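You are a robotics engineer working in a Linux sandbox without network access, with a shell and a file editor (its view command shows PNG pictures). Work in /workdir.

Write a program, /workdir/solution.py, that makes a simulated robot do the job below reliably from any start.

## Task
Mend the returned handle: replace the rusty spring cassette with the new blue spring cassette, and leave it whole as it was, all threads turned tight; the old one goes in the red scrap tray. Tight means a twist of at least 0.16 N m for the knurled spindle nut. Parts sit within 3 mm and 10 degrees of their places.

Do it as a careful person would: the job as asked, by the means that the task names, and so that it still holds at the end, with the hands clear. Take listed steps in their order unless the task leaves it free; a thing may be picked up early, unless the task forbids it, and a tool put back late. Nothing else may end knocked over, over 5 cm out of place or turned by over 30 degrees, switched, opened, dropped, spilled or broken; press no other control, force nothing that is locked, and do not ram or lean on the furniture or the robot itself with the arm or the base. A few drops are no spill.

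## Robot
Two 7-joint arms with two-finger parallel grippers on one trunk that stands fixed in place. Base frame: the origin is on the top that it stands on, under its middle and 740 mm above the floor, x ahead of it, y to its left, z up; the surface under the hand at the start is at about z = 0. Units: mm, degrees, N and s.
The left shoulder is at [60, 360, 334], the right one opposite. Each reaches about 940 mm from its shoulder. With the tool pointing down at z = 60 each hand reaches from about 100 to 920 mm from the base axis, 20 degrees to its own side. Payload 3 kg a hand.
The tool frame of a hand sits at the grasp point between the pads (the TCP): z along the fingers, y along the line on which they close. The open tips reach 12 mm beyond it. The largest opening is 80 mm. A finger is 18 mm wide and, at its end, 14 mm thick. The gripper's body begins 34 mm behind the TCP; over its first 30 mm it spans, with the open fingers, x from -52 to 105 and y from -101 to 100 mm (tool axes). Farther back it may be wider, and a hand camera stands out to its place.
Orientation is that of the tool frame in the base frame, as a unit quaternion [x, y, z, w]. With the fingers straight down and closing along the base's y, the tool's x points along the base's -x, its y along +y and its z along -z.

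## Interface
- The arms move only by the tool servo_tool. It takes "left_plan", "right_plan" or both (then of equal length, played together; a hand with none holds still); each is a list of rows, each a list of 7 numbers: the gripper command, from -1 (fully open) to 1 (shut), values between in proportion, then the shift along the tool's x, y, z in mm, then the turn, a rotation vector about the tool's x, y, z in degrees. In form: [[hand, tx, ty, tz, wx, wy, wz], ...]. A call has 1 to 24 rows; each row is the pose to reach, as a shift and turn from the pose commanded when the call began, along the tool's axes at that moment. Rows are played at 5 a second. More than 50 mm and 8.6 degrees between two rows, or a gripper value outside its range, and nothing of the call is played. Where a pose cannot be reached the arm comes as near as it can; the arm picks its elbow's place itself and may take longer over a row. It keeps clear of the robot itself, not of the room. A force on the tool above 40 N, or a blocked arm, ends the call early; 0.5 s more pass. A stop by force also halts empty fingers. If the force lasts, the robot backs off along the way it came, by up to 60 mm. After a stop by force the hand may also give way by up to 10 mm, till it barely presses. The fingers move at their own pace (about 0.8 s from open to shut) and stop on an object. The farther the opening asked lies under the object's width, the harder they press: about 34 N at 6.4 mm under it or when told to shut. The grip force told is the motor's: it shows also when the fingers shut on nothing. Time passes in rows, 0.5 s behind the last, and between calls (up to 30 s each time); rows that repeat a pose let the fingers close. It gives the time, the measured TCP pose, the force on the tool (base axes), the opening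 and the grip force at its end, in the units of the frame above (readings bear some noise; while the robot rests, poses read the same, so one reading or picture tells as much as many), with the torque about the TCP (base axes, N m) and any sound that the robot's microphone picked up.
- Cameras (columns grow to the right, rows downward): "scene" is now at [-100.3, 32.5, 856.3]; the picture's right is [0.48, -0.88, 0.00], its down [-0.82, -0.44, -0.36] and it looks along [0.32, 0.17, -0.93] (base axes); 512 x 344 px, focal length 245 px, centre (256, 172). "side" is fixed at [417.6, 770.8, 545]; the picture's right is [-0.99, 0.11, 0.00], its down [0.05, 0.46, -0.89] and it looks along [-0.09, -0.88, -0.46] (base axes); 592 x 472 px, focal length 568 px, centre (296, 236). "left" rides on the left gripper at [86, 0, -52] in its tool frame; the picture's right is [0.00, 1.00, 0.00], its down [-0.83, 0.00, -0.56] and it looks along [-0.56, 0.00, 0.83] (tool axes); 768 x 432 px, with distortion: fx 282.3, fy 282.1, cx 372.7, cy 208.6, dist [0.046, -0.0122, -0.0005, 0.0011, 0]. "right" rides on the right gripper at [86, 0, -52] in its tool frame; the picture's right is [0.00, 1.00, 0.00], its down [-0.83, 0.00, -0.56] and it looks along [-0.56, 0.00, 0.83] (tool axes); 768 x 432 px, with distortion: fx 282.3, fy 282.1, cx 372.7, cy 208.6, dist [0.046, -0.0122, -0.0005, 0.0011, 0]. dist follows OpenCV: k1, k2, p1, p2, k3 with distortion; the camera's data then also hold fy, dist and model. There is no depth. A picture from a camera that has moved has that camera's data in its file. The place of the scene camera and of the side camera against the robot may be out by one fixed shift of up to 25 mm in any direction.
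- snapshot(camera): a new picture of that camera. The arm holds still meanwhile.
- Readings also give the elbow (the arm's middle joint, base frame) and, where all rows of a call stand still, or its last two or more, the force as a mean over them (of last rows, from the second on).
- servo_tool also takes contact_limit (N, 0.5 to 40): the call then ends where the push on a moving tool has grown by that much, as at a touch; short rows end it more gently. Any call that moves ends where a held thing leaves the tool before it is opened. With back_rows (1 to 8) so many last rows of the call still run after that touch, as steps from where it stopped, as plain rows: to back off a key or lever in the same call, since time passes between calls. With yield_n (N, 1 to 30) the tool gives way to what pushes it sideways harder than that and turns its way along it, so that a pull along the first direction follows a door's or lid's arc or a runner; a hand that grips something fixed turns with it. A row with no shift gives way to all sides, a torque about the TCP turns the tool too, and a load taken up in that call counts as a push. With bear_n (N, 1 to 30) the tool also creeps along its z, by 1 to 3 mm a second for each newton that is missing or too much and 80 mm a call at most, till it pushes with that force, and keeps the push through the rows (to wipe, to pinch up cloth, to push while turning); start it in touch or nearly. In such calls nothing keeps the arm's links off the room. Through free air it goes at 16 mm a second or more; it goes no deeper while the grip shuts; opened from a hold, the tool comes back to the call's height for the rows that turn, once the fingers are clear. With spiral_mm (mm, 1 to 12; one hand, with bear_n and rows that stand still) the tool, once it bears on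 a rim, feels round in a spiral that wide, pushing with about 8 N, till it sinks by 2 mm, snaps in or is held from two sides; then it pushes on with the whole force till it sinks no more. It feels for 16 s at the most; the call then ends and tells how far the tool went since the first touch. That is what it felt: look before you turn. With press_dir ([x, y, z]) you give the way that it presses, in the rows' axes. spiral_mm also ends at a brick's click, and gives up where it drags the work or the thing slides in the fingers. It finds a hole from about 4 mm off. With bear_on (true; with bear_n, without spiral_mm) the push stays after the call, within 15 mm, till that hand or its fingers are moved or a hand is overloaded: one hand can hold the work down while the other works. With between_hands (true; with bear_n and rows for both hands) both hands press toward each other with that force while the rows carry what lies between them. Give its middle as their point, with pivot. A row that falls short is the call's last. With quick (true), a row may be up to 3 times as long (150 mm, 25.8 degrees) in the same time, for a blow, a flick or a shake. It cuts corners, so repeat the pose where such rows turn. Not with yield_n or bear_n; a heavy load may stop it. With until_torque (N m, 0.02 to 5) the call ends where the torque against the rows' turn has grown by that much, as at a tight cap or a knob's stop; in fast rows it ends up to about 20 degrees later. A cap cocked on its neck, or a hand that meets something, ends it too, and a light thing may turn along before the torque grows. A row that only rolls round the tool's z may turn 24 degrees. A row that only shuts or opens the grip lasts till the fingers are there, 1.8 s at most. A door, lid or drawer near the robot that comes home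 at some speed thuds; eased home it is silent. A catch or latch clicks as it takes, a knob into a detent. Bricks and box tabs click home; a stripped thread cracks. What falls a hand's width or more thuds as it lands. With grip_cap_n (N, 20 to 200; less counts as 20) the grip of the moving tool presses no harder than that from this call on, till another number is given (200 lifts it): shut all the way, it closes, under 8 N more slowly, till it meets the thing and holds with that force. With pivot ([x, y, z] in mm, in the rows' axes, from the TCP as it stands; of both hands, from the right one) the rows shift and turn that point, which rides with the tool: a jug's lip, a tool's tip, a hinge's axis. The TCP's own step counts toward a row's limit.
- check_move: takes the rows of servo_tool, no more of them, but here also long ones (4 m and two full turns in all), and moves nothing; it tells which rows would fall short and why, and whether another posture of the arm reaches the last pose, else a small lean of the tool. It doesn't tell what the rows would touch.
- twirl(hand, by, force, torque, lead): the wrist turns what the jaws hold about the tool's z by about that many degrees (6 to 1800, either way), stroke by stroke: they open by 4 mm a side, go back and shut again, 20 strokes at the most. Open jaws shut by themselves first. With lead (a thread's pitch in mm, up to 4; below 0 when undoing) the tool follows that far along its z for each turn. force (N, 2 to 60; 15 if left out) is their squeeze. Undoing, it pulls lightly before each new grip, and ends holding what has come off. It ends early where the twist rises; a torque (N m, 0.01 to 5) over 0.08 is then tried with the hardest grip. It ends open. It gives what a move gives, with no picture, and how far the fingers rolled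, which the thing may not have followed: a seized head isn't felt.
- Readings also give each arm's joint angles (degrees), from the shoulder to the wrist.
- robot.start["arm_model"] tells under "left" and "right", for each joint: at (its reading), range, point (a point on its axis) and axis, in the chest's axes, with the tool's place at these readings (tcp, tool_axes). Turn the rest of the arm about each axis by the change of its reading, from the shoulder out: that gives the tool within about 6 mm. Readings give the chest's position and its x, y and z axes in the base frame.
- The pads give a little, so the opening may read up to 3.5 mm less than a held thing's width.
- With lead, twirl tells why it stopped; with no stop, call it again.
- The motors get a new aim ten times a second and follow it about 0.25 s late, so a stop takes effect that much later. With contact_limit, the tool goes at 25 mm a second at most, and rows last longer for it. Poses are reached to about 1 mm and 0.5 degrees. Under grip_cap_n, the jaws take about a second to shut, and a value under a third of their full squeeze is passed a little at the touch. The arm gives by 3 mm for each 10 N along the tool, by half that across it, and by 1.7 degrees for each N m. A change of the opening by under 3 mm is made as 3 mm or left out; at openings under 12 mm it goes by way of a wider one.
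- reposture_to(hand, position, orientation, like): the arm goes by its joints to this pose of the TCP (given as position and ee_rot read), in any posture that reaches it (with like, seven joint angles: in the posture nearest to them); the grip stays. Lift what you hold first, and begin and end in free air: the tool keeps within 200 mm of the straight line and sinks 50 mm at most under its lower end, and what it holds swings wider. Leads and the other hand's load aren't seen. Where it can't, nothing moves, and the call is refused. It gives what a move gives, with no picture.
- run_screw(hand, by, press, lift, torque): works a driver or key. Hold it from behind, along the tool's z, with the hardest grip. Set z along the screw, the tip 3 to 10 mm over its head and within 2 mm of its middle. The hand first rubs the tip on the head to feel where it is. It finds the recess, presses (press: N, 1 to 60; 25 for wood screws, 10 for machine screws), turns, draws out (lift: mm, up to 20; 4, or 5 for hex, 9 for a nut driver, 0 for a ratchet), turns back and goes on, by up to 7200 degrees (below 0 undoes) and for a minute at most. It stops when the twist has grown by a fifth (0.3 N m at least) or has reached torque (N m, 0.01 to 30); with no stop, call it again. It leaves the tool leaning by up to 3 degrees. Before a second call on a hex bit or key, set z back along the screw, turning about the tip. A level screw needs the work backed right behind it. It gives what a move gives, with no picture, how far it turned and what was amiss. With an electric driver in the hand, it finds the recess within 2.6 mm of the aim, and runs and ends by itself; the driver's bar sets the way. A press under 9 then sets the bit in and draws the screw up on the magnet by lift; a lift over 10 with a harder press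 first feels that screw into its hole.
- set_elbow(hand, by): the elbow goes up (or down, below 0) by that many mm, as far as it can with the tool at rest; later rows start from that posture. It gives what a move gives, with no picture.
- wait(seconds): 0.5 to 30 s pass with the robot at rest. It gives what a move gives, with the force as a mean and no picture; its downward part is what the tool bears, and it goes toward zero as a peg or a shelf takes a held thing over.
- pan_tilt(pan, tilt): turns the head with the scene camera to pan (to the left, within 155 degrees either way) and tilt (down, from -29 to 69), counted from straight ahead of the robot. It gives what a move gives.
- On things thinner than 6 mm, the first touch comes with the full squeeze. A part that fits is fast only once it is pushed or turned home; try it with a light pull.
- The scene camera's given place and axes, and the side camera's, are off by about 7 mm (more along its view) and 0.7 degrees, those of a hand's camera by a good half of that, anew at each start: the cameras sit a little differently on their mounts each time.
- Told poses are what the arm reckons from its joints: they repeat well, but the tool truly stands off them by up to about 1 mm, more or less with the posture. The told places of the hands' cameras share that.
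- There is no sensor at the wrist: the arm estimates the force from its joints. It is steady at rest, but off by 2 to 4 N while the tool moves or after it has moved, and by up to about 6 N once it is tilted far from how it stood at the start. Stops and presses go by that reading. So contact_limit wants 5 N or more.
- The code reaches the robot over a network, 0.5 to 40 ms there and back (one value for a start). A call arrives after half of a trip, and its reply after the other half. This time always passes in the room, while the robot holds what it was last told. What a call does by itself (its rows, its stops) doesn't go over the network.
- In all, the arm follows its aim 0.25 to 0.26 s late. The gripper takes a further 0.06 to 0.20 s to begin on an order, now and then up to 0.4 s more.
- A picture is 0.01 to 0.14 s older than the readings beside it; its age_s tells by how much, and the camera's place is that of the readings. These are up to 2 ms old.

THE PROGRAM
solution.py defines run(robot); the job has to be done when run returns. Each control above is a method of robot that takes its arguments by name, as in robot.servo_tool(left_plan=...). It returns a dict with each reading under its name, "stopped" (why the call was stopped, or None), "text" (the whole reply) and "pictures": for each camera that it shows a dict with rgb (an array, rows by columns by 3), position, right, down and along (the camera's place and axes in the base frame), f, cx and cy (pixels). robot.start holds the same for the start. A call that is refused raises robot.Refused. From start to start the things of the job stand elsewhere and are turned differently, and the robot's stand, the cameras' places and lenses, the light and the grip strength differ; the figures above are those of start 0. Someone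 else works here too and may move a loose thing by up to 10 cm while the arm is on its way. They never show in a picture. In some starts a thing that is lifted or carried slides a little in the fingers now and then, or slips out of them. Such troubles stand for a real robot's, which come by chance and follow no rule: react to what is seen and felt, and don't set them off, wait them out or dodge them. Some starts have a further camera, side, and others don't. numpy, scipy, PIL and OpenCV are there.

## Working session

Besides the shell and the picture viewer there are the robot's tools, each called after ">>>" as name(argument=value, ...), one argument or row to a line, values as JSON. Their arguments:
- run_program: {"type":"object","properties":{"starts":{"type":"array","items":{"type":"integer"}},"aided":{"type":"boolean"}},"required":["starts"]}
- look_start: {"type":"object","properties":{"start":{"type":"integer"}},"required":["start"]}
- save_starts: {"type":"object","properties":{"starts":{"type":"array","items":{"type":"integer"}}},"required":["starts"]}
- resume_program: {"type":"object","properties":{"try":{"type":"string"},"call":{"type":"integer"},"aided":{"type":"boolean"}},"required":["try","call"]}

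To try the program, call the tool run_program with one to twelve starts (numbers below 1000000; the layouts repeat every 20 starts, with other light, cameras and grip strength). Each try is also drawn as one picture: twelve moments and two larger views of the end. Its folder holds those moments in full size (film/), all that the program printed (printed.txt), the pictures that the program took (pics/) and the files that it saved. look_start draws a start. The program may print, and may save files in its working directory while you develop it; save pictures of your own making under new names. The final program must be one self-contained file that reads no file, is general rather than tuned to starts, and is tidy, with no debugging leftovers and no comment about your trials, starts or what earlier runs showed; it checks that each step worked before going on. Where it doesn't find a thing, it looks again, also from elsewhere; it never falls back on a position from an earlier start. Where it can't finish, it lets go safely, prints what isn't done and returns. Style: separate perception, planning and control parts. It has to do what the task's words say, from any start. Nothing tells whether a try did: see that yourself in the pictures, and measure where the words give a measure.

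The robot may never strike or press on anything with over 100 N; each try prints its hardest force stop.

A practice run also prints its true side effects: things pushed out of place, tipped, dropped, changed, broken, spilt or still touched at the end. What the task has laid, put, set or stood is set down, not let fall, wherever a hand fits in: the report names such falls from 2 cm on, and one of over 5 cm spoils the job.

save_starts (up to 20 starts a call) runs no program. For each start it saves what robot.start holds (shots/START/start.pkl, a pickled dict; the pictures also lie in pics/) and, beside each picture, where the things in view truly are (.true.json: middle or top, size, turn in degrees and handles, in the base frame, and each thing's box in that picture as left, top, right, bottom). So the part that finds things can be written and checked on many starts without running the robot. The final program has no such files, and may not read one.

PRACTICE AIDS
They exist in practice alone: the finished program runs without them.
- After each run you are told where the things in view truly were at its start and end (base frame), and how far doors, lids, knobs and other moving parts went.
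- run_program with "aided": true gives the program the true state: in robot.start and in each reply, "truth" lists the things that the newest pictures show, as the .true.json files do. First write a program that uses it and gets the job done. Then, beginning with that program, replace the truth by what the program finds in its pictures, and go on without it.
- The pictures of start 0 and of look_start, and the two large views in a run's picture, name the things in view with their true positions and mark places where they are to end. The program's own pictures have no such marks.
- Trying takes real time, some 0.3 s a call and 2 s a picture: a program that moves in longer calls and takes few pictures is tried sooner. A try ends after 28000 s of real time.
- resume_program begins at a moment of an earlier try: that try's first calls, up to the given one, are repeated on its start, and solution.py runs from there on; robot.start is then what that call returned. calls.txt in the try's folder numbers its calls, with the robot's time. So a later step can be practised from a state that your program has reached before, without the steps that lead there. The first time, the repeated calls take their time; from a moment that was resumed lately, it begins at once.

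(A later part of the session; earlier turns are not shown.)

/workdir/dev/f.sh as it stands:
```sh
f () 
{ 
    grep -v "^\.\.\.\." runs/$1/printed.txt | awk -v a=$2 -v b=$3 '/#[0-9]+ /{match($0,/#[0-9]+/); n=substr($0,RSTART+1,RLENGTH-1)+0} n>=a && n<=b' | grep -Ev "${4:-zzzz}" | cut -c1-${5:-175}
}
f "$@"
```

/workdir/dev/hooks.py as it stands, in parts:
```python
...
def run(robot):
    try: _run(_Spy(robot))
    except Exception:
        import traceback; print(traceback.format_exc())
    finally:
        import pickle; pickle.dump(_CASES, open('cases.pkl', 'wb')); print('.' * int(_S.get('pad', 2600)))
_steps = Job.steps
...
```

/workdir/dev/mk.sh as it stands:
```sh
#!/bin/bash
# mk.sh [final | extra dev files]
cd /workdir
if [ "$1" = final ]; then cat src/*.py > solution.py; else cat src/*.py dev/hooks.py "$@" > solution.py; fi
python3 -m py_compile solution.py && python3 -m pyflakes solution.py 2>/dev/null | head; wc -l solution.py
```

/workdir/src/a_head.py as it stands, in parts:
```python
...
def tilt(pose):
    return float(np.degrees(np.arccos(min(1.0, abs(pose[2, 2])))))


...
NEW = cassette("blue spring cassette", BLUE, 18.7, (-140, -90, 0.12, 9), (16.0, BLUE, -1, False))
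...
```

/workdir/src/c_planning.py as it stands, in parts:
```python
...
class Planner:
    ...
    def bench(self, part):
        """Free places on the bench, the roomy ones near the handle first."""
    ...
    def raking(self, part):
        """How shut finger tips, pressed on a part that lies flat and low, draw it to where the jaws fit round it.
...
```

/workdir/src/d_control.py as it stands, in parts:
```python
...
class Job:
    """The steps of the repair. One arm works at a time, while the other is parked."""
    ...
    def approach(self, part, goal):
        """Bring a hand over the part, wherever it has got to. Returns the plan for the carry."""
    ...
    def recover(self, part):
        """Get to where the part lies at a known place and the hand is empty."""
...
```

```bash
cd /workdir && dev/f.sh 046_start100 0 90 "repos|look (left|right) $" 200 | head -70; grep "^Done\|spindle .*TRUE" runs/046_start100/printed.txt | tail -9
```

```text
has model True
  leg blue spri ('left', '(-39.1 -104.4 18.8 y-53.0 t30.0)', 'aside 18', 'relay', 'cost 24.5') 6.8s
   #14 739s l servo2  (35.5 -55.1 352.5 y-50.0 t4.6) f[1,2,0] op79.9/0  
   #15 740s l servo2  (36.4 -64.8 332.4 y-49.9 t6.7) f[1,0,0] op79.9/0 left hand out of reach, approached as far as the arm can: row 2 (row 2: the arm would meet the robot's body; short by 23.0 mm and
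   #16 742s l servo1  (36.8 -75.6 312.0 y-50.2 t9.1) f[0,-1,1] op79.9/0  
   #17 742s l servo2  (36.8 -75.4 312.0 y-50.3 t9.1) f[0,-1,1] op79.9/0 left hand out of reach, approached as far as the arm can: row 1 (row 1: the arm would meet the robot's body; short by 24.0 mm an
   #18 744s l servo2  (37.2 -84.5 287.9 y-50.6 t10.8) f[2,0,1] op79.9/0 left hand out of reach, approached as far as the arm can: row 2 (row 2: the arm would meet the robot's body; short by 20.0 mm an
   #19 744s l servo1  (37.2 -84.5 288.0 y-50.6 t10.8) f[2,0,1] op79.9/0 left hand out of reach, approached as far as the arm can: row 1 (row 1: the arm would meet the robot's body; short by 21.0 mm an
The blue spring cassette: the hand fell short of its place. Trying again.
   #20 745s l servo1  (37.2 -84.6 288.1 y-50.6 t10.8) f[2,0,1] op79.9/0  
  spindle blue spri (199.9 -70.0 80.0 y0.1 t0.0) dz 0.0 share 0.00 TRUE [-54.0, -110.0, 7.0] y37.0 t0
  fallen blue spri 1 0.90 (-56 -110 7) t0 b0 | 0.49 (-55 -111 19) t90 b52 | 0.48 (-47 -114 19) t90 b161 TRUE [-54.0, -110.0, 7.0] y37.0 t0
  find blue spri 12 (-56.3 -110.2 0.0 y35.2 t0.0) share 0.93 TRUE [-54.0, -110.0, 7.0] y37.0 t0
  find blue spri 12 (-57.0 -109.6 0.0 y36.1 t0.0) share 0.91 TRUE [-54.0, -110.0, 7.0] y37.0 t0
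  find blue spri 12 (-56.9 -109.6 0.0 y36.3 t0.0) share 0.91 TRUE [-54.0, -110.0, 7.0] y37.0 t0
  leg blue spri ('left', '(-57.1 -114.7 18.8 y-99.8 t30.0)', 'aside 0', 'relay', 'cost 27.0') 6.3s
  find blue spri 12 (-56.0 -110.2 0.0 y35.7 t0.0) share 0.93 TRUE [-54.0, -110.0, 7.0] y37.0 t0
   #34 777s l servo1  (-63.6 -151.8 83.7 y-99.5 t30.2) f[0,0,2] op57.7/0  
   #35 778s l servo2  (-60.2 -133.9 53.5 y-99.5 t30.4) f[0,1,1] op57.7/0 T-0.17  
   #36 780s l servo8 contac=10 (-56.5 -114.6 18.9 y-99.5 t30.2) f[1,0,1] op57.7/0  
   #37 782s l servo3 grip_c=40 (-56.5 -114.5 18.7 y-99.0 t30.3) f[1,0,1] op36.8/40  
   #38 782s l servo2  (-60.5 -136.6 57.6 y-99.5 t30.1) f[0,0,0] op36.8/40 T-0.15  
   #43 795s l servo17 contac=6 (304.5 -239.6 18.8 y15.1 t30.5) f[0,0,2] op36.8/39 T0.17 row17 TOUCH 
   #44 796s l servo1  (304.5 -239.6 18.8 y15.1 t30.5) f[0,0,2] op57.8/0 T0.16  
   #45 798s l servo4  (340.6 -228.5 83.2 y15.2 t30.4) f[0,1,-1] op57.8/0 T0.17  
   #46 798s l servo1  (341.4 -230.0 83.1 y15.2 t30.4) f[0,2,-1] op57.8/0 T0.21  
  find blue spri 12 (300.7 -239.4 0.0 y149.5 t0.0) share 0.93 TRUE [299.0, -239.0, 7.0] y151.0 t0
  leg blue spri ('left', '(300.7 -239.4 15.5 y134.5 t0.0)', 'aside 0', 'direct', 'cost 0.4') 0.1s
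  find blue spri 12 (301.0 -239.6 0.0 y149.9 t0.0) share 0.89 TRUE [299.0, -239.0, 7.0] y151.0 t0
   #54 811s l servo1  (300.5 -238.9 91.1 y134.6 t0.1) f[0,0,2] op57.8/0  
   #55 812s l servo2  (300.6 -239.4 55.6 y135.0 t0.1) f[1,1,-1] op57.8/0  
   #56 814s l servo9 contac=10 (300.6 -239.6 15.2 y135.1 t0.3) f[2,1,2] op57.8/0  
   #57 816s l servo3 grip_c=40 (300.6 -239.7 15.3 y135.1 t0.3) f[2,1,2] op36.5/40  
   #58 817s l servo2  (300.9 -238.8 59.9 y135.1 t0.3) f[0,2,0] op36.5/40  
   #61 827s l servo24 contac=7 (199.8 -70.6 95.7 y-104.8 t0.4) f[0,0,2] op36.5/40 row24 TOUCH 
   #62 828s l servo3 bear_n=8 (199.9 -70.9 95.7 y-104.7 t0.4) f[-2,2,10] op36.5/40  
   #63 830s l servo1  (199.8 -70.8 95.6 y-104.8 t0.3) f[0,0,1] op57.5/0  
   #64 831s l servo4  (199.9 -69.5 168.1 y-104.8 t0.3) f[1,1,0] op57.5/0  
   #65 832s l servo1  (200.5 -70.8 170.3 y-104.8 t0.3) f[1,2,0] op57.5/0 T-0.16  
  spindle blue spri (199.9 -70.0 80.0 y-90.0 t0.0) dz 0.0 share 0.80 TRUE [200.0, -72.0, 87.0] y-89.0 t0
Done: fit the blue cassette
  leg stop cam ('left', '(200.5 -126.9 93.8 y-89.9 t0.0)', 'aside 0', 'direct', 'cost 0.0') 0.1s
  find stop cam 12 (200.5 -127.0 80.0 y90.5 t0.0) share 0.84 TRUE [200.0, -124.0, 85.0] y-90.0 t0
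   #70 837s l servo1  (200.2 -126.4 169.2 y-89.8 t0.2) f[1,0,2] op45.5/0  
   #71 838s l servo2  (200.3 -127.1 133.6 y-89.4 t0.1) f[2,0,1] op45.5/0 T0.20  
   #72 840s l servo9 contac=10 (200.5 -126.9 94.1 y-89.4 t0.1) f[1,0,0] op45.5/0  
   #73 842s l servo3 grip_c=40 (200.5 -126.9 93.9 y-89.4 t0.1) f[2,1,0] op25.7/39  
   #74 844s l servo8  (200.3 -127.1 138.5 y-89.4 t0.1) f[1,1,-1] op25.7/38 T-0.32  
The stop cam: it has slipped out of the fingers. Trying again.
   #76 847s l servo1  (200.1 -69.5 138.4 y-89.6 t0.2) f[1,-1,1] op46.5/0  
   #77 848s l servo4  (200.6 -69.5 213.5 y-89.5 t0.1) f[2,2,-1] op46.5/0 T-0.21  
  spindle stop cam (199.9 -70.0 110.0 y83.9 t0.0) dz 17.0 share 0.68 TRUE [200.0, -66.0, 98.0] y-93.0 t0
  spindle stop cam (199.9 -70.0 93.0 y91.6 t0.0) dz 0.0 share 0.73 TRUE [200.0, -66.0, 98.0] y-93.0 t0
  leg stop cam ('left', '(199.9 -70.0 106.8 y-88.4 t0.0)', 'aside 0', 'direct', 'cost 0.0') 0.1s
  spindle stop cam (199.9 -70.0 93.0 y86.6 t0.0) dz 0.0 share 0.69 TRUE [200.0, -66.0, 98.0] y-93.0 t0
   #84 855s l servo1  (200.0 -70.0 181.9 y-93.4 t0.3) f[0,0,1] op46.5/0  
  spindle stop cam (199.9 -70.0 93.0 y86.9 t0.0) dz 0.0 share 0.72 TRUE [200.0, -66.0, 98.0] y-93.0 t0
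   #86 856s l servo1  (200.0 -70.0 181.9 y-93.2 t0.3) f[0,0,1] op46.5/0  
   #87 857s l servo2  (200.0 -70.2 147.0 y-93.2 t0.3) f[1,1,0] op46.5/0  
   #88 859s l servo9 contac=10 (199.9 -70.4 106.6 y-93.2 t0.3) f[2,1,1] op46.5/0 T0.27  
   #89 861s l servo3 grip_c=40 (199.9 -70.4 106.6 y-93.2 t0.3) f[2,1,1] op25.7/40 T0.26  
   #90 862s l servo6  (199.3 -69.9 138.2 y-93.2 t0.3) f[2,1,0] op25.7/39  
  spindle stop cam (199.9 -70.0 93.0 y86.6 t0.0) dz 0.0 share 0.69 TRUE [200.0, -66.0, 98.0] y-93.0 t0
  spindle stop cam (199.9 -70.0 93.0 y86.9 t0.0) dz 0.0 share 0.72 TRUE [200.0, -66.0, 98.0] y-93.0 t0
  spindle stop cam (199.9 -70.0 93.0 y90.2 t0.0) dz 0.0 share 0.74 TRUE [200.0, -66.0, 98.0] y-90.0 t0
Done: fit the stop cam
  find spindle n 12 (200.0 -15.0 80.0 y-119.9 t0.0) share 0.79 TRUE [200.0, -15.0, 86.0] y172.0 t0
  spindle spindle n (199.9 -70.0 102.0 y0.1 t0.0) dz 0.0 share 0.88 TRUE [200.0, -70.0, 108.0] y-178.0 t0
Done: fit the nut and turn it tight
  spindle dust cup (199.9 -70.0 80.0 y0.1 t0.0) dz 0.0 share 0.77 TRUE [200.0, -70.0, 100.0] y-75.0 t0
Done: press on the dust cup
```

```bash
cd /workdir && cat > dev/rake.py <<'EOF'


# ---- dev: rake the blue cassette once ----
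_steps7 = Job.steps
def _steps8(self):
    s = _steps7(self)
    def rake():
        self.approach(NEW, self.planner.bench(NEW)); before = self.room.parts[NEW]; r = self.planner.raking(NEW)
        if r:
            self.rake(NEW, *r); self.recover(NEW)
            print('RAKED', r[3].round(), 'lean %.0f' % tilt(r[1]), 'went', (self.room.parts[NEW] - before)[:3, 3].round(), 'tilt %.0f' % tilt(self.room.parts[NEW]))
    return s[:1] + [('rake', rake)] + s[1:]
Job.steps = _steps8
EOF
sed -i "s/print('.' \* int(_S.get('pad', 2600)))/print('.' * int(_S.get('pad', 2100)))/" dev/hooks.py; dev/mk.sh dev/nutdrop.py dev/rake.py
```

```text
2147 solution.py
```

>>> run_program(
  starts=[141,143,144,147,148,149,151,152,153,154,156,159],
  aided=true,
)

```text
start 141: the program ran to its end; ended at 747 s after 305 calls; force stops 0; side effects: none; picture: runs/047_start141/film.png
truly, at the start (base frame, mm): blue spring cassette middle [358.0, -275.0, 7.0], turned -49.0 degrees; dust cup middle [300.0, -20.0, 100.0], turned -90.0 degrees; red scrap tray top [290.0, 260.0, 4.0], turned -90.0 degrees; returns carton middle [620.0, 410.0, 65.0], turned -88.0 degrees; foam block middle [870.0, 340.0, 130.0]; handle leaflet middle [539.0, 37.0, 133.0], turned -80.0 degrees; test bin middle [620.0, -500.0, 38.0], turned -93.0 degrees
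truly, at the end (base frame, mm): blue spring cassette middle [389.0, -276.0, 7.0], turned -49.0 degrees; stop cam middle [300.0, -16.0, 97.0], turned -90.0 degrees; knurled spindle nut middle [300.0, 34.0, 86.0], turned 169.0 degrees; dust cup middle [140.0, -80.0, 20.0], turned -150.0 degrees; rusty spring cassette middle [300.0, -22.0, 87.0], turned -90.0 degrees; red scrap tray top [290.0, 260.0, 4.0], turned -90.0 degrees
105.0 t0.1) q[51,-19,2,151,1,48,-52] f[-2,0,0] op46.0/0 T-0.25  dq 0
   #303 744s l repos  (488.5 198.6 306.8 y-53.7 t8.3) q[45,-16,-26,139,2,54,-35] f[1,-2,-2] op46.0/0 T-0.16  dq 2
   #304 745s l repos  (550.0 488.4 329.6 y-2.0 t11.4) q[41,-12,-57,127,1,60,-18] f[2,-1,2] op46.0/0 T-0.21  dq 3
   #305 747s l repos  (411.5 786.3 355.0 y50.1 t9.9) q[39,-10,-89,115,0,65,0] f[0,-2,0] op46.0/0  dq 1
................................................................................................................................................................................................................................................................................................................................................................................................................................................................................................................................................................................................................................................................................................................................................................................................................................................................................................................................................................................................................................................................................................................................................................................................................................................................................................................................................................................................................................................................................................................................................................................................................................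....................................................................................................................................................................................................................................................................................................................................................................................................................................................................................................................................................

start 143: the program ran to its end; ended at 1039 s after 456 calls; force stops 0; side effects: none; picture: runs/047_start143/film.png
truly, at the start (base frame, mm): blue spring cassette middle [182.0, -86.0, 7.0], turned -166.0 degrees; dust cup middle [300.0, -70.0, 100.0], turned -90.0 degrees; red scrap tray top [290.0, 210.0, 4.0], turned -90.0 degrees; returns carton middle [620.0, 360.0, 65.0], turned -88.0 degrees; foam block middle [870.0, 290.0, 130.0]; handle leaflet middle [487.0, -124.0, 133.0], turned -93.0 degrees; foam block middle [970.0, 290.0, 130.0]; test bin middle [620.0, -550.0, 38.0], turned -93.0 degrees
truly, at the end (base frame, mm): blue spring cassette middle [157.0, -101.0, 7.0], turned -166.0 degrees; stop cam middle [300.0, -66.0, 98.0], turned -90.0 degrees; knurled spindle nut middle [392.0, 11.0, 11.0], turned -47.0 degrees; dust cup middle [259.0, -320.0, 20.0], turned -90.0 degrees; rusty spring cassette middle [300.0, -72.0, 87.0], turned -90.0 degrees; red scrap tray top [290.0, 210.0, 4.0], turned -90.0 degrees
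op 2.
   #453 1034s l servo1  (376.1 -1.4 129.9 y45.0 t5.0) f[1,1,-1] op80.0/0  
   #454 1035s l repos  (376.1 -1.2 260.7 y45.0 t4.9) q[48,-6,0,137,6,49,88] f[0,-2,-1] op80.0/0 T-0.15  dq 2
   #455 1037s l repos  (581.4 362.0 330.7 y46.7 t8.7) q[42,-8,-43,126,4,57,44] f[0,0,0] op80.0/0  dq 3
   #456 1039s l repos  (412.3 786.6 355.8 y49.9 t10.3) q[40,-10,-90,115,0,65,0] f[-1,-1,0] op80.0/0  dq 0
.................................................................................................................................................................................................................................................................................................................................................................................................................................................................................................................................................................................................................................................................................................................................................................................................................................................................................................................................................................................................................................................................................................................................................................................................................................................................................................................................................................................................................................................................................................................................................................................................................................................................................................................................................................................................................................................................................................................................................................................................................................................................................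...................................................................................................

start 144: the program ran to its end; ended at 854 s after 354 calls; force stops 0; side effects: none; picture: runs/047_start144/film.png
truly, at the start (base frame, mm): blue spring cassette middle [351.0, -225.0, 7.0], turned 161.0 degrees; dust cup middle [300.0, -20.0, 100.0], turned -90.0 degrees; red scrap tray top [290.0, 260.0, 4.0], turned -90.0 degrees; returns carton middle [620.0, 410.0, 65.0], turned -88.0 degrees; foam block middle [870.0, 340.0, 130.0]; handle leaflet middle [537.0, -37.0, 133.0], turned -91.0 degrees; foam block middle [970.0, 340.0, 130.0]
truly, at the end (base frame, mm): blue spring cassette middle [365.0, -226.0, 7.0], turned 161.0 degrees; stop cam middle [300.0, -16.0, 97.0], turned -90.0 degrees; knurled spindle nut middle [299.0, 34.0, 86.0], turned 173.0 degrees; dust cup middle [140.0, -80.0, 20.0], turned -90.0 degrees; rusty spring cassette middle [300.0, -23.0, 87.0], turned -90.0 degrees; red scrap tray top [290.0, 260.0, 4.0], turned -90.0 degrees
5 199.4 y-104.1 t0.3) q[52,-12,2,154,0,38,-51] f[-1,2,0] op45.8/0 T-0.22  dq 0
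   #352 849s l repos  (496.0 196.9 265.2 y-53.0 t5.8) q[46,-11,-27,141,1,47,-34] f[-1,-1,0] op45.8/0  dq 2
   #353 852s l repos  (556.7 488.6 314.4 y-1.6 t9.3) q[41,-10,-57,128,1,56,-18] f[0,1,2] op45.8/0  dq 3
   #354 854s l repos  (413.7 785.5 355.0 y50.1 t9.9) q[40,-10,-90,115,0,65,0] f[-1,2,1] op45.8/0 T0.13  dq 0
................................................................................................................................................................................................................................................................................................................................................................................................................................................................................................................................................................................................................................................................................................................................................................................................................................................................................................................................................................................................................................................................................................................................................................................................................................................................................................................................................................................................................................................................................................................................................................................................................................................................................................................................................................................................................................................................................................................................................................................................................................................................................................................................................................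....................

start 147: the program ran to its end; ended at 2799 s after 1368 calls; force stops 1, the hardest at 40 N; side effects: none; picture: runs/047_start147/film.png
truly, at the start (base frame, mm): blue spring cassette middle [293.0, -276.0, 7.0], turned -120.0 degrees; dust cup middle [300.0, -20.0, 100.0], turned -90.0 degrees; red scrap tray top [290.0, 260.0, 4.0], turned -90.0 degrees; handle leaflet middle [520.0, 1.0, 133.0], turned -94.0 degrees; returns carton middle [620.0, 410.0, 65.0], turned -88.0 degrees; red scrap tray middle [290.0, 260.0, 13.0], turned -90.0 degrees; test bin middle [620.0, -500.0, 38.0], turned -93.0 degrees; foam block middle [870.0, 340.0, 130.0]
truly, at the end (base frame, mm): 
2 310.0 y43.4 t4.8) q[50,-8,-27,131,1,54,-20] f[-1,1,0] op80.1/0 stops so far: 1, the hardest at 40 N dq 3
   #1367 2798s r repos  (575.6 -478.9 341.4 y-3.4 t8.3) q[43,-8,-57,123,1,60,-11] f[0,1,0] op80.1/0 stops so far: 1, the hardest at 40 N dq 3
   #1368 2799s r repos  (413.2 -785.6 355.8 y-49.8 t10.1) q[40,-10,-90,115,0,65,0] f[0,0,0] op80.1/0 T-0.24 stops so far: 1, the hardest at 40 N dq 0
.............................................................................................................................................................................................................................................................................................................................................................................................................................................................................................................................................................................................................................................................................................................................................................................................................................................................................................................................................................................................................................................................................................................................................................................................................................................................................................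.......................................................................................................................................................................................................................................................................................................................................................................................................................................................................................................................................................................................................................................................................................................................................................................................................................................................................................

start 148: the program ran to its end; ended at 785 s after 336 calls; force stops 1, the hardest at 40 N; side effects: none; picture: runs/047_start148/film.png
truly, at the start (base frame, mm): blue spring cassette middle [362.0, -179.0, 7.0], turned 12.0 degrees; dust cup middle [250.0, -70.0, 100.0], turned -90.0 degrees; red scrap tray top [240.0, 210.0, 4.0], turned -90.0 degrees; foam block middle [820.0, 290.0, 130.0]; test bin middle [570.0, -550.0, 38.0], turned -93.0 degrees; handle leaflet middle [561.0, -152.0, 133.0], turned -89.0 degrees; returns carton middle [570.0, 360.0, 65.0], turned -88.0 degrees; foam block middle [920.0, 290.0, 130.0]; open lock box middle [950.0, -30.0, 155.0], turned 90.0 degrees
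truly, at the end (base frame, mm): blue spring cassette middle [373.0, -260.0, 7.0], turned 9.0 degrees; stop cam middle [250.0, -66.0, 98.0], turned -90.0 degrees; knurled spindle nut middle [251.0, -16.0, 86.0], turned -179.0 degrees; dust cup middle [101.0, -161.0, 20.0], turned 180.0 degrees; rusty spring cassette middle [250.0, -73.0, 87.0], turned -90.0 degrees; red scrap tray top [240.0, 210.0, 4.0], turned -90.0 degrees; test bin middle [570.0, -550.0, 38.0], turned -93.0 degrees
(476.8 153.1 357.9 y-44.3 t9.5) q[48,-18,-24,133,3,62,-20] f[1,4,1] op45.3/0 stops so far: 1, the hardest at 40 N dq 2
   #335 783s l repos  (560.0 462.7 354.7 y2.5 t12.6) q[43,-13,-55,124,2,64,-11] f[0,3,-1] op45.3/0 stops so far: 1, the hardest at 40 N dq 3
   #336 785s l repos  (412.3 785.8 355.1 y49.7 t10.1) q[39,-10,-89,115,0,65,0] f[1,1,2] op45.3/0 stops so far: 1, the hardest at 40 N dq 1
...................................................................................................................................................................................................................................................................................................................................................................................................................................................................................................................................................................................................................................................................................................................................................................................................................................................................................................................................................................................................................................................................................................................................................................................................................................................................................................................................................................................................................................................................................................................................................................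.................................................................................................................................................................................................................................................................................................................................................................................................................................................................................................................................................................................................................

start 149: the program ran to its end; ended at 858 s after 367 calls; force stops 0; side effects: none; picture: runs/047_start149/film.png
truly, at the start (base frame, mm): blue spring cassette middle [162.0, -210.0, 7.0], turned 79.0 degrees; dust cup middle [300.0, -20.0, 100.0], turned -90.0 degrees; red scrap tray top [290.0, 260.0, 4.0], turned -90.0 degrees; returns carton middle [620.0, 410.0, 65.0], turned -88.0 degrees; handle leaflet middle [568.0, -97.0, 133.0], turned -101.0 degrees; foam block middle [870.0, 340.0, 130.0]; test bin middle [620.0, -500.0, 38.0], turned -93.0 degrees; foam block middle [970.0, 340.0, 130.0]
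truly, at the end (base frame, mm): blue spring cassette middle [156.0, -199.0, 7.0], turned 79.0 degrees; stop cam middle [300.0, -16.0, 98.0], turned -90.0 degrees; knurled spindle nut middle [300.0, 36.0, 86.0], turned -162.0 degrees; dust cup middle [300.0, -320.0, 20.0], turned -150.0 degrees; rusty spring cassette middle [300.0, -23.0, 87.0], turned -90.0 degrees; red scrap tray top [290.0, 260.0, 4.0], turned -90.0 degrees
ook left 
  find spindle n 12 (299.6 34.5 80.0 y0.4 t0.0) share 0.75 TRUE [300.0, 36.0, 86.0] y-162.0 t0
Done: drop 2
   #365 853s l servo1  (300.2 32.8 167.9 y-89.5 t0.2) f[1,0,2] op45.6/0  
   #366 855s l repos  (556.4 336.5 275.7 y-19.7 t6.5) q[44,-8,-43,135,1,49,-19] f[0,1,2] op45.6/0  dq 3
   #367 858s l repos  (414.2 785.3 355.7 y49.7 t9.9) q[40,-10,-90,115,0,65,0] f[2,-1,1] op45.6/0  dq 0
...............................................................................................................................................................................................................................................................................................................................................................................................................................................................................................................................................................................................................................................................................................................................................................................................................................................................................................................................................................................................................................................................................................................................................................................................................................................................................................................................................................................................................................................................................................................................................................................................................................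.....................................................................................................................................................................................................................................................................................................................................................................................................................................................................................................................................................

start 151: the program ran to its end; ended at 496 s after 158 calls; force stops 0; side effects: none; picture: runs/047_start151/film.png
truly, at the start (base frame, mm): blue spring cassette middle [364.0, -225.0, 7.0], turned 66.0 degrees; dust cup middle [300.0, -20.0, 100.0], turned -90.0 degrees; red scrap tray top [290.0, 260.0, 4.0], turned -90.0 degrees; handle leaflet middle [554.0, 25.0, 133.0], turned -101.0 degrees; returns carton middle [620.0, 410.0, 65.0], turned -88.0 degrees; foam block middle [870.0, 340.0, 130.0]; test bin middle [620.0, -500.0, 38.0], turned -93.0 degrees
truly, at the end (base frame, mm): blue spring cassette middle [391.0, -224.0, 7.0], turned 66.0 degrees; stop cam middle [300.0, -16.0, 98.0], turned -90.0 degrees; knurled spindle nut middle [427.0, 14.0, 6.0], turned -169.0 degrees; dust cup middle [139.0, -80.0, 20.0], turned -150.0 degrees; rusty spring cassette middle [300.0, -23.0, 87.0], turned -90.0 degrees; red scrap tray top [290.0, 260.0, 4.0], turned -90.0 degrees
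s  (417.8 26.1 149.8 y-45.1 t5.1) q[42,10,1,136,0,40,-2] f[0,-1,-2] op79.7/0  dq 0
   #156 493s l repos  (577.0 251.5 247.5 y-13.6 t1.6) q[36,3,-24,129,0,48,-1] f[1,-2,-1] op79.7/0 T0.26  dq 5
   #157 494s l repos  (575.2 537.9 328.7 y18.8 t4.7) q[38,-3,-58,122,1,56,-1] f[2,0,-1] op79.7/0  dq 2
   #158 496s l repos  (411.8 785.9 354.7 y50.1 t10.1) q[40,-10,-90,115,0,65,0] f[3,0,0] op79.7/0  dq 0
.................................................................................................................................................................................................................................................................................................................................................................................................................................................................................................................................................................................................................................................................................................................................................................................................................................................................................................................................................................................................................................................................................................................................................................................................................................................................................................................................................................................................................................................................................................................................................................................................................................................................................................................................................................................................................................................................................................................................................................................................................................................................................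...................................................................................................

start 152: the program ran to its end; ended at 767 s after 306 calls; force stops 0; side effects: none; picture: runs/047_start152/film.png
truly, at the start (base frame, mm): blue spring cassette middle [396.0, 30.0, 7.0], turned 148.0 degrees; dust cup middle [300.0, -20.0, 100.0], turned -90.0 degrees; red scrap tray top [290.0, 260.0, 4.0], turned -90.0 degrees; returns carton middle [620.0, 410.0, 65.0], turned -88.0 degrees; handle leaflet middle [576.0, -1.0, 133.0], turned -80.0 degrees; foam block middle [870.0, 340.0, 130.0]; red scrap tray middle [290.0, 260.0, 13.0], turned -90.0 degrees
truly, at the end (base frame, mm): blue spring cassette middle [381.0, 55.0, 7.0], turned 148.0 degrees; stop cam middle [300.0, -16.0, 98.0], turned -90.0 degrees; knurled spindle nut middle [300.0, 35.0, 86.0], turned 58.0 degrees; dust cup middle [139.0, -81.0, 20.0], turned -90.0 degrees; rusty spring cassette middle [300.0, -23.0, 87.0], turned -90.0 degrees; red scrap tray top [290.0, 260.0, 4.0], turned -90.0 degrees
os  (299.8 35.2 200.2 y-89.9 t0.3) q[51,-12,3,154,1,38,-37] f[0,-2,0] op46.0/0  dq 0
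   #304 763s l repos  (495.8 197.0 265.1 y-43.7 t6.1) q[45,-11,-26,141,2,47,-26] f[0,-1,0] op46.0/0  dq 3
   #305 765s l repos  (557.0 489.9 315.4 y3.2 t9.5) q[44,-11,-60,128,0,56,-12] f[-1,-1,0] op46.0/0  dq 0
   #306 767s l repos  (412.1 787.0 355.3 y50.4 t10.3) q[41,-10,-91,115,0,65,0] f[0,0,0] op46.0/0  dq 1
......................................................................................................................................................................................................................................................................................................................................................................................................................................................................................................................................................................................................................................................................................................................................................................................................................................................................................................................................................................................................................................................................................................................................................................................................................................................................................................................................................................................................................................................................................................................................................................................................................................................................................................................................................................................................................................................................................................................................................................................................................................................................................................................................................................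..............

start 153: the program ran to its end; ended at 791 s after 317 calls; force stops 0; side effects: none; picture: runs/047_start153/film.png
truly, at the start (base frame, mm): blue spring cassette middle [133.0, -135.0, 7.0], turned -4.0 degrees; dust cup middle [300.0, -120.0, 100.0], turned -90.0 degrees; red scrap tray top [290.0, 160.0, 4.0], turned -90.0 degrees; returns carton middle [620.0, 310.0, 65.0], turned -88.0 degrees; handle leaflet middle [582.0, -152.0, 133.0], turned -96.0 degrees; red scrap tray middle [290.0, 160.0, 13.0], turned -90.0 degrees; test bin middle [620.0, -600.0, 38.0], turned -93.0 degrees; foam block middle [870.0, 240.0, 130.0]
truly, at the end (base frame, mm): blue spring cassette middle [164.0, -136.0, 7.0], turned -4.0 degrees; stop cam middle [300.0, -116.0, 98.0], turned -90.0 degrees; knurled spindle nut middle [300.0, -65.0, 86.0], turned -21.0 degrees; dust cup middle [421.0, -80.0, 20.0], turned 179.0 degrees; rusty spring cassette middle [300.0, -123.0, 87.0], turned -90.0 degrees; red scrap tray top [290.0, 160.0, 4.0], turned -90.0 degrees; test bin middle [620.0, -600.0, 38.0], turned -93.0 degrees
2
   #314 784s l servo1  (299.6 -64.9 168.0 y-89.6 t0.2) f[-1,0,-4] op45.6/0  
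   #315 787s l repos  (541.5 149.2 256.0 y-43.1 t3.6) q[37,0,-13,132,-1,45,-19] f[1,-1,-2] op45.6/0 T0.15  dq 15
   #316 789s l repos  (590.0 482.8 328.4 y3.7 t5.8) q[48,-5,-61,123,-1,55,-9] f[1,1,-3] op45.6/0  dq 2
   #317 791s l repos  (414.4 784.7 354.9 y50.0 t10.0) q[40,-10,-90,115,0,65,0] f[0,0,-1] op45.6/0  dq 0
................................................................................................................................................................................................................................................................................................................................................................................................................................................................................................................................................................................................................................................................................................................................................................................................................................................................................................................................................................................................................................................................................................................................................................................................................................................................................................................................................................................................................................................................................................................................................................................................................................................................................................................................................................................................................................................................................................................................................................................................................................................................................................................................................................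....................

start 154: the program ran to its end; ended at 708 s after 293 calls; force stops 0; side effects: none; picture: runs/047_start154/film.png
truly, at the start (base frame, mm): blue spring cassette middle [250.0, -181.0, 7.0], turned -146.0 degrees; dust cup middle [250.0, 30.0, 100.0], turned -90.0 degrees; red scrap tray top [240.0, 310.0, 4.0], turned -90.0 degrees; handle leaflet middle [553.0, -47.0, 133.0], turned -93.0 degrees; returns carton middle [570.0, 460.0, 65.0], turned -88.0 degrees; foam block middle [820.0, 390.0, 130.0]; foam block middle [920.0, 390.0, 130.0]; test bin middle [570.0, -450.0, 38.0], turned -93.0 degrees; red scrap tray middle [240.0, 310.0, 13.0], turned -90.0 degrees
truly, at the end (base frame, mm): 
12.9 -0.6 388.1 y74.7 t0.2) q[65,-30,2,140,1,70,-8] f[1,1,-1] op45.6/0  dq 2
   #291 704s r repos  (450.3 -146.8 389.7 y35.1 t11.6) q[55,-23,-28,132,1,68,-6] f[1,0,0] op45.6/0  dq 3
   #292 706s r repos  (552.5 -453.1 362.6 y-6.9 t14.4) q[46,-15,-58,123,2,67,-4] f[1,0,0] op45.6/0  dq 3
   #293 708s r repos  (412.7 -786.1 355.0 y-49.8 t10.0) q[40,-10,-90,115,0,65,0] f[1,0,-1] op45.6/0 T0.19  dq 0
..........................................................................................................................................................................................................................................................................................................................................................................................................................................................................................................................................................................................................................................................................................................................................................................................................................................................................................................................................................................................................................................................................................................................................................................................................................................................................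..........................................................................................................................................................................................................................................................................................................................................................................................................................................................................................................................................................................................................................................................................................................................................................................................................................................................................................................

start 156: the program ran to its end; ended at 804 s after 315 calls; force stops 0; side effects: none; picture: runs/047_start156/film.png
truly, at the start (base frame, mm): blue spring cassette middle [348.0, -196.0, 7.0], turned 110.0 degrees; dust cup middle [300.0, 80.0, 100.0], turned -90.0 degrees; red scrap tray top [290.0, 360.0, 4.0], turned -90.0 degrees; handle leaflet middle [494.0, 98.0, 133.0], turned -82.0 degrees; returns carton middle [620.0, 510.0, 65.0], turned -88.0 degrees; red scrap tray middle [290.0, 360.0, 13.0], turned -90.0 degrees; test bin middle [620.0, -400.0, 38.0], turned -93.0 degrees
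truly, at the end (base frame, mm): blue spring cassette middle [379.0, -197.0, 7.0], turned 111.0 degrees; stop cam middle [300.0, 84.0, 97.0], turned -90.0 degrees; dust cup middle [134.0, 163.0, 20.0], turned -102.0 degrees; rusty spring cassette middle [300.0, 78.0, 87.0], turned -90.0 degrees; red scrap tray top [290.0, 360.0, 4.0], turned -90.0 degrees; returns carton middle [620.0, 510.0, 65.0], turned -88.0 degrees
 (276.5 -35.3 387.7 y141.9 t0.4) q[56,-30,1,140,0,70,-86] f[1,1,2] op79.8/0  dq 1
   #313 800s r repos  (474.3 -197.5 390.1 y79.4 t11.7) q[49,-23,-28,132,1,68,-58] f[1,0,1] op79.8/0  dq 2
   #314 802s r repos  (545.4 -483.5 362.3 y14.6 t14.4) q[43,-16,-58,123,1,67,-30] f[2,2,0] op79.8/0  dq 3
   #315 804s r repos  (412.6 -785.6 355.4 y-50.1 t10.3) q[39,-10,-89,115,0,65,0] f[1,3,0] op79.8/0  dq 1
......................................................................................................................................................................................................................................................................................................................................................................................................................................................................................................................................................................................................................................................................................................................................................................................................................................................................................................................................................................................................................................................................................................................................................................................................................................................................................................................................................................................................................................................................................................................................................................................................................................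..............................................................................................................................................................................................................................................................................................................................................................................................................................................................................................................................................

start 159: the program ran to its end; ended at 904 s after 405 calls; force stops 0; side effects: none; picture: runs/047_start159/film.png
truly, at the start (base frame, mm): blue spring cassette middle [182.0, -147.0, 7.0], turned 120.0 degrees; dust cup middle [300.0, 30.0, 100.0], turned -90.0 degrees; red scrap tray top [290.0, 310.0, 4.0], turned -90.0 degrees; handle leaflet middle [501.0, -48.0, 133.0], turned -103.0 degrees; returns carton middle [620.0, 460.0, 65.0], turned -88.0 degrees; foam block middle [870.0, 390.0, 130.0]; red scrap tray middle [290.0, 310.0, 13.0], turned -90.0 degrees
truly, at the end (base frame, mm): blue spring cassette middle [209.0, -147.0, 7.0], turned 120.0 degrees; stop cam middle [300.0, 34.0, 98.0], turned -90.0 degrees; knurled spindle nut middle [300.0, 74.0, 86.0], turned -24.0 degrees; dust cup middle [134.0, 124.0, 20.0], turned -94.0 degrees; rusty spring cassette middle [300.0, 27.0, 87.0], turned -90.0 degrees; red scrap tray top [290.0, 310.0, 4.0], turned -90.0 degrees
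98.4 260.1 y89.4 t9.7) q[60,4,3,123,-5,62,-23] f[-1,-2,0] op45.9/0  dq 1
   #403 900s r repos  (543.0 -135.6 320.9 y42.5 t3.8) q[39,0,-13,120,-3,63,-15] f[-2,-1,0] op45.9/0  dq 15
   #404 903s r repos  (589.7 -478.5 361.2 y-3.6 t3.0) q[43,-5,-55,118,-1,64,-8] f[-3,-2,1] op45.9/0 T-0.13  dq 4
   #405 904s r repos  (412.6 -786.2 355.1 y-50.0 t10.1) q[40,-10,-90,115,0,65,0] f[-2,0,1] op45.9/0  dq 0
.................................................................................................................................................................................................................................................................................................................................................................................................................................................................................................................................................................................................................................................................................................................................................................................................................................................................................................................................................................................................................................................................................................................................................................................................................................................................................................................................................................................................................................................................................................................................................................................................................................................................................................................................................................................................................................................................................................................................................................................................................................................................................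...................................................................................................
```

```bash
cd /workdir && sed -i "s/'pad', 2100/'pad', 2600/" dev/hooks.py && for d in $(ls -d runs/047_* | sort -V); do echo "== $d"; grep -E "^RAKED|^LANDED|^Stopped|Trying again|Traceback|REFUSED" $d/printed.txt | sed 's/array//g; s/ Trying again.//; s/spring cassette//; s/  */ /g' | cut -c1-170 | head -14; done
```

```text
== runs/047_start141
RAKED [35. 0. 0.] lean 0 went [31. -1. 0.] tilt 0
LANDED (([-22., 56., 86.]), 'tilt', 0) found (([-21., 56., 86.]), 0) leaflet [142. 43.] #150
LANDED (([31., 58., 86.]), 'tilt', 0) found (([32., 58., 86.]), 0) leaflet [142. 43.] #219
LANDED (([26., 50., 86.]), 'tilt', 0) found (([27., 50., 86.]), 0) leaflet [142. 43.] #288
== runs/047_start143
RAKED [-30. -18. 0.] lean 25 went [-26. -15. 0.] tilt 0
The spindle nut: it is not seen where it should be.
LANDED (([-27., 60., 86.]), 'tilt', 0) found (([-26., 59., 86.]), 0) leaflet [ 89. -52.] #211
LANDED (([-28., 48., 86.]), 'tilt', 0) found (([-27., 47., 86.]), 0) leaflet [ 89. -52.] #279
The spindle nut: the hand was stopped on its way.
The spindle nut: it is not seen where it should be.
LANDED (([92., 81., 11.]), 'tilt', 44) found (([91., 81., 11.]), 25) leaflet [ 89. -52.] #452
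Stopped: no arm can carry the spindle nut to its place. Not done: drop 2.
== runs/047_start144
RAKED [35. 0. 0.] lean 30 went [14. -1. 0.] tilt 0
LANDED (([31., 44., 86.]), 'tilt', 0) found (([31., 44., 86.]), 0) leaflet [136. -15.] #149
The spindle nut: the jaws did not close on it.
LANDED (([21., 47., 86.]), 'tilt', 0) found (([21., 46., 86.]), 0) leaflet [136. -15.] #268
LANDED (([20., 41., 86.]), 'tilt', 0) found (([20., 41., 86.]), 0) leaflet [136. -15.] #337
== runs/047_start147
RAKED [35. 0. 0.] lean 0 went [32. 0. 0.] tilt 0
LANDED (([-29., 50., 86.]), 'tilt', 0) found (([-31., 49., 86.]), 0) leaflet [132. 36.] #150
The spindle nut: the hand was stopped on its way.
LANDED (([30., 41., 86.]), 'tilt', 0) found (([29., 41., 86.]), 0) leaflet [132. 36.] #267
LANDED [] found (([-6., 66., 86.]), 0) leaflet [132. 36.] #334
The spindle nut: it does not stay in its place.
The spindle nut: it does not stay in its place.
The spindle nut: it does not stay in its place.
The spindle nut: it does not stay in its place.
The spindle nut: it does not stay in its place.
The spindle nut: it does not stay in its place.
The spindle nut: it does not stay in its place.
The spindle nut: it does not stay in its place.
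The spindle nut: it does not stay in its place.
== runs/047_start148
RAKED [18. 30. 0.] lean 30 went [ 10. -80. 0.] tilt 0
LANDED (([23., 49., 86.]), 'tilt', 0) found (([23., 48., 86.]), 0) leaflet [214. -84.] #163
LANDED (([31., 54., 86.]), 'tilt', 0) found (([31., 54., 86.]), 0) leaflet [214. -84.] #241
LANDED (([20., 51., 86.]), 'tilt', 0) found (([20., 51., 86.]), 0) leaflet [214. -84.] #319
== runs/047_start149
RAKED [-17. 30. 0.] lean 25 went [-6. 12. 0.] tilt 0
LANDED (([28., 54., 86.]), 'tilt', 0) found (([28., 53., 86.]), 0) leaflet [169. -66.] #155
LANDED (([101., 50., 6.]), 'tilt', 0) found (([100., 49., 6.]), 0) leaflet [169. -66.] #223
The spindle nut: it has slipped out of the fingers.
The dev drop: it has slipped out of the fingers
== runs/047_start151
RAKED [35. 0. 0.] lean 30 went [27. 1. 0.] tilt 0
LANDED (([127., 34., 6.]), 'tilt', 0) found (([128., 34., 6.]), 0) leaflet [160. 61.] #153
Stopped: no arm can carry the spindle nut to its place. Not done: drop 0; drop 1; drop 2.
== runs/047_start152
RAKED [-17. 30. 0.] lean 30 went [-15. 26. 0.] tilt 0
LANDED (([-22., 61., 86.]), 'tilt', 0) found (([-22., 62., 86.]), 0) leaflet [179. 5.] #150
LANDED (([28., 41., 86.]), 'tilt', 0) found (([29., 42., 86.]), 0) leaflet [179. 5.] #220
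LANDED (([31., 55., 86.]), 'tilt', 0) found (([31., 56., 86.]), 0) leaflet [179. 5.] #289
== runs/047_start153
RAKED [35. 0. 0.] lean 0 went [32. -1. 0.] tilt 0
The dev drop: it has slipped out of the fingers
LANDED (([30., 59., 86.]), 'tilt', 0) found (([30., 58., 86.]), 0) leaflet [194. -23.] #229
LANDED (([-29., 64., 86.]), 'tilt', 0) found (([-29., 63., 86.]), 0) leaflet [194. -23.] #301
== runs/047_start154
RAKED [35. 0. 0.] lean 0 went [31. -1. 0.] tilt 0
LANDED (([25., 57., 86.]), 'tilt', 0) found (([26., 57., 86.]), 0) leaflet [206. -71.] #154
LANDED (([-21., 50., 86.]), 'tilt', 0) found (([-20., 50., 86.]), 0) leaflet [206. -71.] #216
LANDED (([15., 29., 89.]), 'tilt', 167) found (([18., 29., 89.]), 0) leaflet [206. -71.] #275
== runs/047_start156
RAKED [35. 0. 0.] lean 0 went [31. -1. 0.] tilt 0
The dust cup: it has slipped out of the fingers.
LANDED (([-117., 60., 6.]), 'tilt', 0) found (([-117., 59., 6.]), 0) leaflet [92. 3.] #189
The dev drop: it has slipped out of the fingers
LANDED (([69., 40., 6.]), 'tilt', 0) found (([69., 40., 6.]), 0) leaflet [92. 3.] #309
Stopped: no arm can carry the spindle nut to its place. Not done: drop 2.
== runs/047_start159
RAKED [35. 0. 0.] lean 20 went [27. -1. 0.] tilt 0
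LANDED (([28., 52., 86.]), 'tilt', 0) found (([28., 52., 86.]), 0) leaflet [103. -57.] #152
LANDED (([23., 39., 86.]), 'tilt', 0) found (([22., 39., 86.]), 0) leaflet [103. -57.] #213
The spindle nut: the hand was stopped on its way.
LANDED (([-131., 74., 10.]), 'tilt', 33) found (([-128., 72., 6.]), 0) leaflet [103. -57.] #316
The spindle nut: it is not seen where it should be.
```

```bash
cd /workdir && grep -n "LANDED" runs/047_start147/printed.txt | cut -c1-30; dev/f.sh 047_start147 286 350 "repos|look (left|right) $" 210; echo; grep -m3 -B3 -A3 "hardest" runs/047_start148/printed.txt | head -12 | cut -c1-220
```

```text
192:LANDED (array([-29.,  50.,
342:LANDED (array([30., 41., 8
428:LANDED [] found (array([-6
   #286 744s l servo8  (298.4 33.4 140.9 y-89.4 t0.1) f[1,0,-1] op25.2/36 stops so far: 1, the hardest at 40 N 
   #288 745s l servo1  (323.8 35.8 141.7 y-89.4 t0.1) f[1,-1,-3] op25.2/36 stops so far: 1, the hardest at 40 N 
   #289 746s l servo1  (323.8 35.8 141.6 y-89.4 t0.1) f[2,0,-3] op46.2/0 stops so far: 1, the hardest at 40 N 
   #290 749s l servo10  (323.8 35.8 141.6 y-89.4 t0.1) f[2,0,-3] op46.2/0 stops so far: 1, the hardest at 40 N 
   #291 750s l servo1  (323.8 35.8 141.6 y-89.4 t0.1) f[2,0,-3] op46.2/0 stops so far: 1, the hardest at 40 N 
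   #292 751s l servo4  (323.4 36.2 216.9 y-89.4 t0.1) f[2,0,1] op46.2/0 T-0.19 stops so far: 1, the hardest at 40 N 
  spindle spindle n (300.4 -20.0 102.0 y0.3 t0.0) dz 0.0 share 0.33 
  spindle spindle n (300.4 -20.0 102.0 y0.3 t0.0) dz 0.0 share 0.14 
   #299 759s r servo1  (414.0 -786.4 355.2 y-49.8 t10.0) f[0,0,0] op80.1/0 T-0.16 stops so far: 1, the hardest at 40 N 
   #304 765s r servo1  (332.5 -60.5 339.8 y-0.0 t34.0) f[-2,-1,-2] op80.1/0 stops so far: 1, the hardest at 40 N 
   #310 773s l servo1  (412.0 786.3 355.5 y50.1 t10.0) f[2,0,-1] op80.1/0 stops so far: 1, the hardest at 40 N 
   #314 779s l servo1  (274.5 5.0 191.8 y-150.1 t29.9) f[3,1,-1] op80.1/0 stops so far: 1, the hardest at 40 N 
   #318 785s l servo1  (295.7 7.4 182.0 y60.0 t0.1) f[2,1,0] op80.1/0 stops so far: 1, the hardest at 40 N 
   #322 789s l servo1  (292.0 34.5 182.0 y-45.0 t0.0) f[2,-1,-2] op80.1/0 stops so far: 1, the hardest at 40 N 
   #325 793s l servo1  (319.5 31.1 181.8 y-150.0 t0.2) f[2,-2,-1] op80.1/0 stops so far: 1, the hardest at 40 N 
  UNCHANGED 0.82 foot 0.57 plate 0.38 []
  fallen spindle n 5 0.47 (294 46 86) t0 b0 | 0.29 (247 82 19) t19 b-55 | 0.27 (261 15 21) t90 b90 
  find spindle n 12 (294.0 46.2 80.0 y0.0 t0.0) share 0.90 
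  find spindle n 12 (294.4 47.0 80.0 y0.0 t0.0) share 0.65 
  find spindle n 12 (293.7 46.8 80.0 y0.0 t0.0) share 0.58 
  INSPECT spindle n 3 0.62 (294 46 86) t0 b0 | 0.62 (294 46 86) t0 b0 
  find spindle n 3 (294.0 46.2 80.0 y0.0 t0.0) share 0.90 
  find spindle n 3 (294.4 47.0 80.0 y0.0 t0.0) share 0.69 
  find spindle n 3 (293.7 46.7 80.0 y0.0 t0.0) share 0.58 
  UNCHANGED 0.00 foot -1.00 plate -1.00 []
LANDED [] found (array([-6., 66., 86.]), 0) leaflet [132.  36.] #334
  leg spindle n ('left', '(294.0 46.2 93.8 y-90.0 t0.0)', 'aside 0', 'direct', 'cost 0.2') 0.2s
  find spindle n 12 (293.8 46.3 80.0 y0.0 t0.0) share 0.71 
  UPSIDE DOWN spindle n 
  leg spindle n ('right', '(293.8 46.3 93.8 y90.0 t0.0)', 'aside 0', 'relay', 'cost 1.5') 1.6s
  find spindle n 12 (294.1 46.2 80.0 y0.0 t0.0) share 0.69 
  leg spindle n ('left', '(294.1 46.2 93.8 y-90.0 t0.0)', 'aside 0', 'direct', 'cost 0.2') 0.2s
  find spindle n 12 (293.6 45.8 80.0 y0.0 t0.0) share 0.63 
  UPSIDE DOWN spindle n 
  leg spindle n ('right', '(293.6 45.8 93.8 y90.0 t0.0)', 'aside 0', 'relay', 'cost 1.4') 1.6s

   #81 335s l repos  (249.4 -16.9 199.8 y-88.2 t0.6) q[62,-9,1,151,1,38,-26] f[1,3,0] op24.5/32  dq 1
   #82 336s l repos  (249.2 -17.1 139.8 y-88.2 t0.6) q[61,0,2,152,1,28,-26] f[2,3,-1] op24.5/31  dq 2
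   #83 340s l servo17 contac=6 (249.9 -17.8 93.5 y-88.2 t0.5) f[0,4,3] op24.5/30  
   #84 341s l servo1  (250.0 -17.7 92.7 y-88.2 t0.5) f[0,2,0] op45.6/0 stops so far: 1, the hardest at 40 N | row1 the force on the tool passed its limit at 40 N (the readings are from after the stop) 
   #85 342s l servo3  (250.2 -17.5 168.1 y-88.2 t0.5) f[1,3,-2] op45.6/0 stops so far: 1, the hardest at 40 N 
   #86 look left 
  find spindle n 12 (249.7 -17.4 80.0 y-120.2 t0.0) share 0.79 TRUE [250.0, -17.0, 86.0] y167.0 t0
Done: take off the nut
  leg spindle n ('left', '(249.7 -17.4 93.8 y-90.2 t0.0)', 'aside 0', 'direct', 'cost 2.0') 0.9s
   #87 344s l servo1  (249.2 -17.7 168.5 y-90.2 t0.3) f[1,5,-2] op45.6/0 stops so far: 1, the hardest at 40 N 
   #88 look left 
  find spindle n 12 (249.6 -17.6 80.0 y-120.2 t0.0) share 0.77 TRUE [250.0, -17.0, 86.0] y167.0 t0
```

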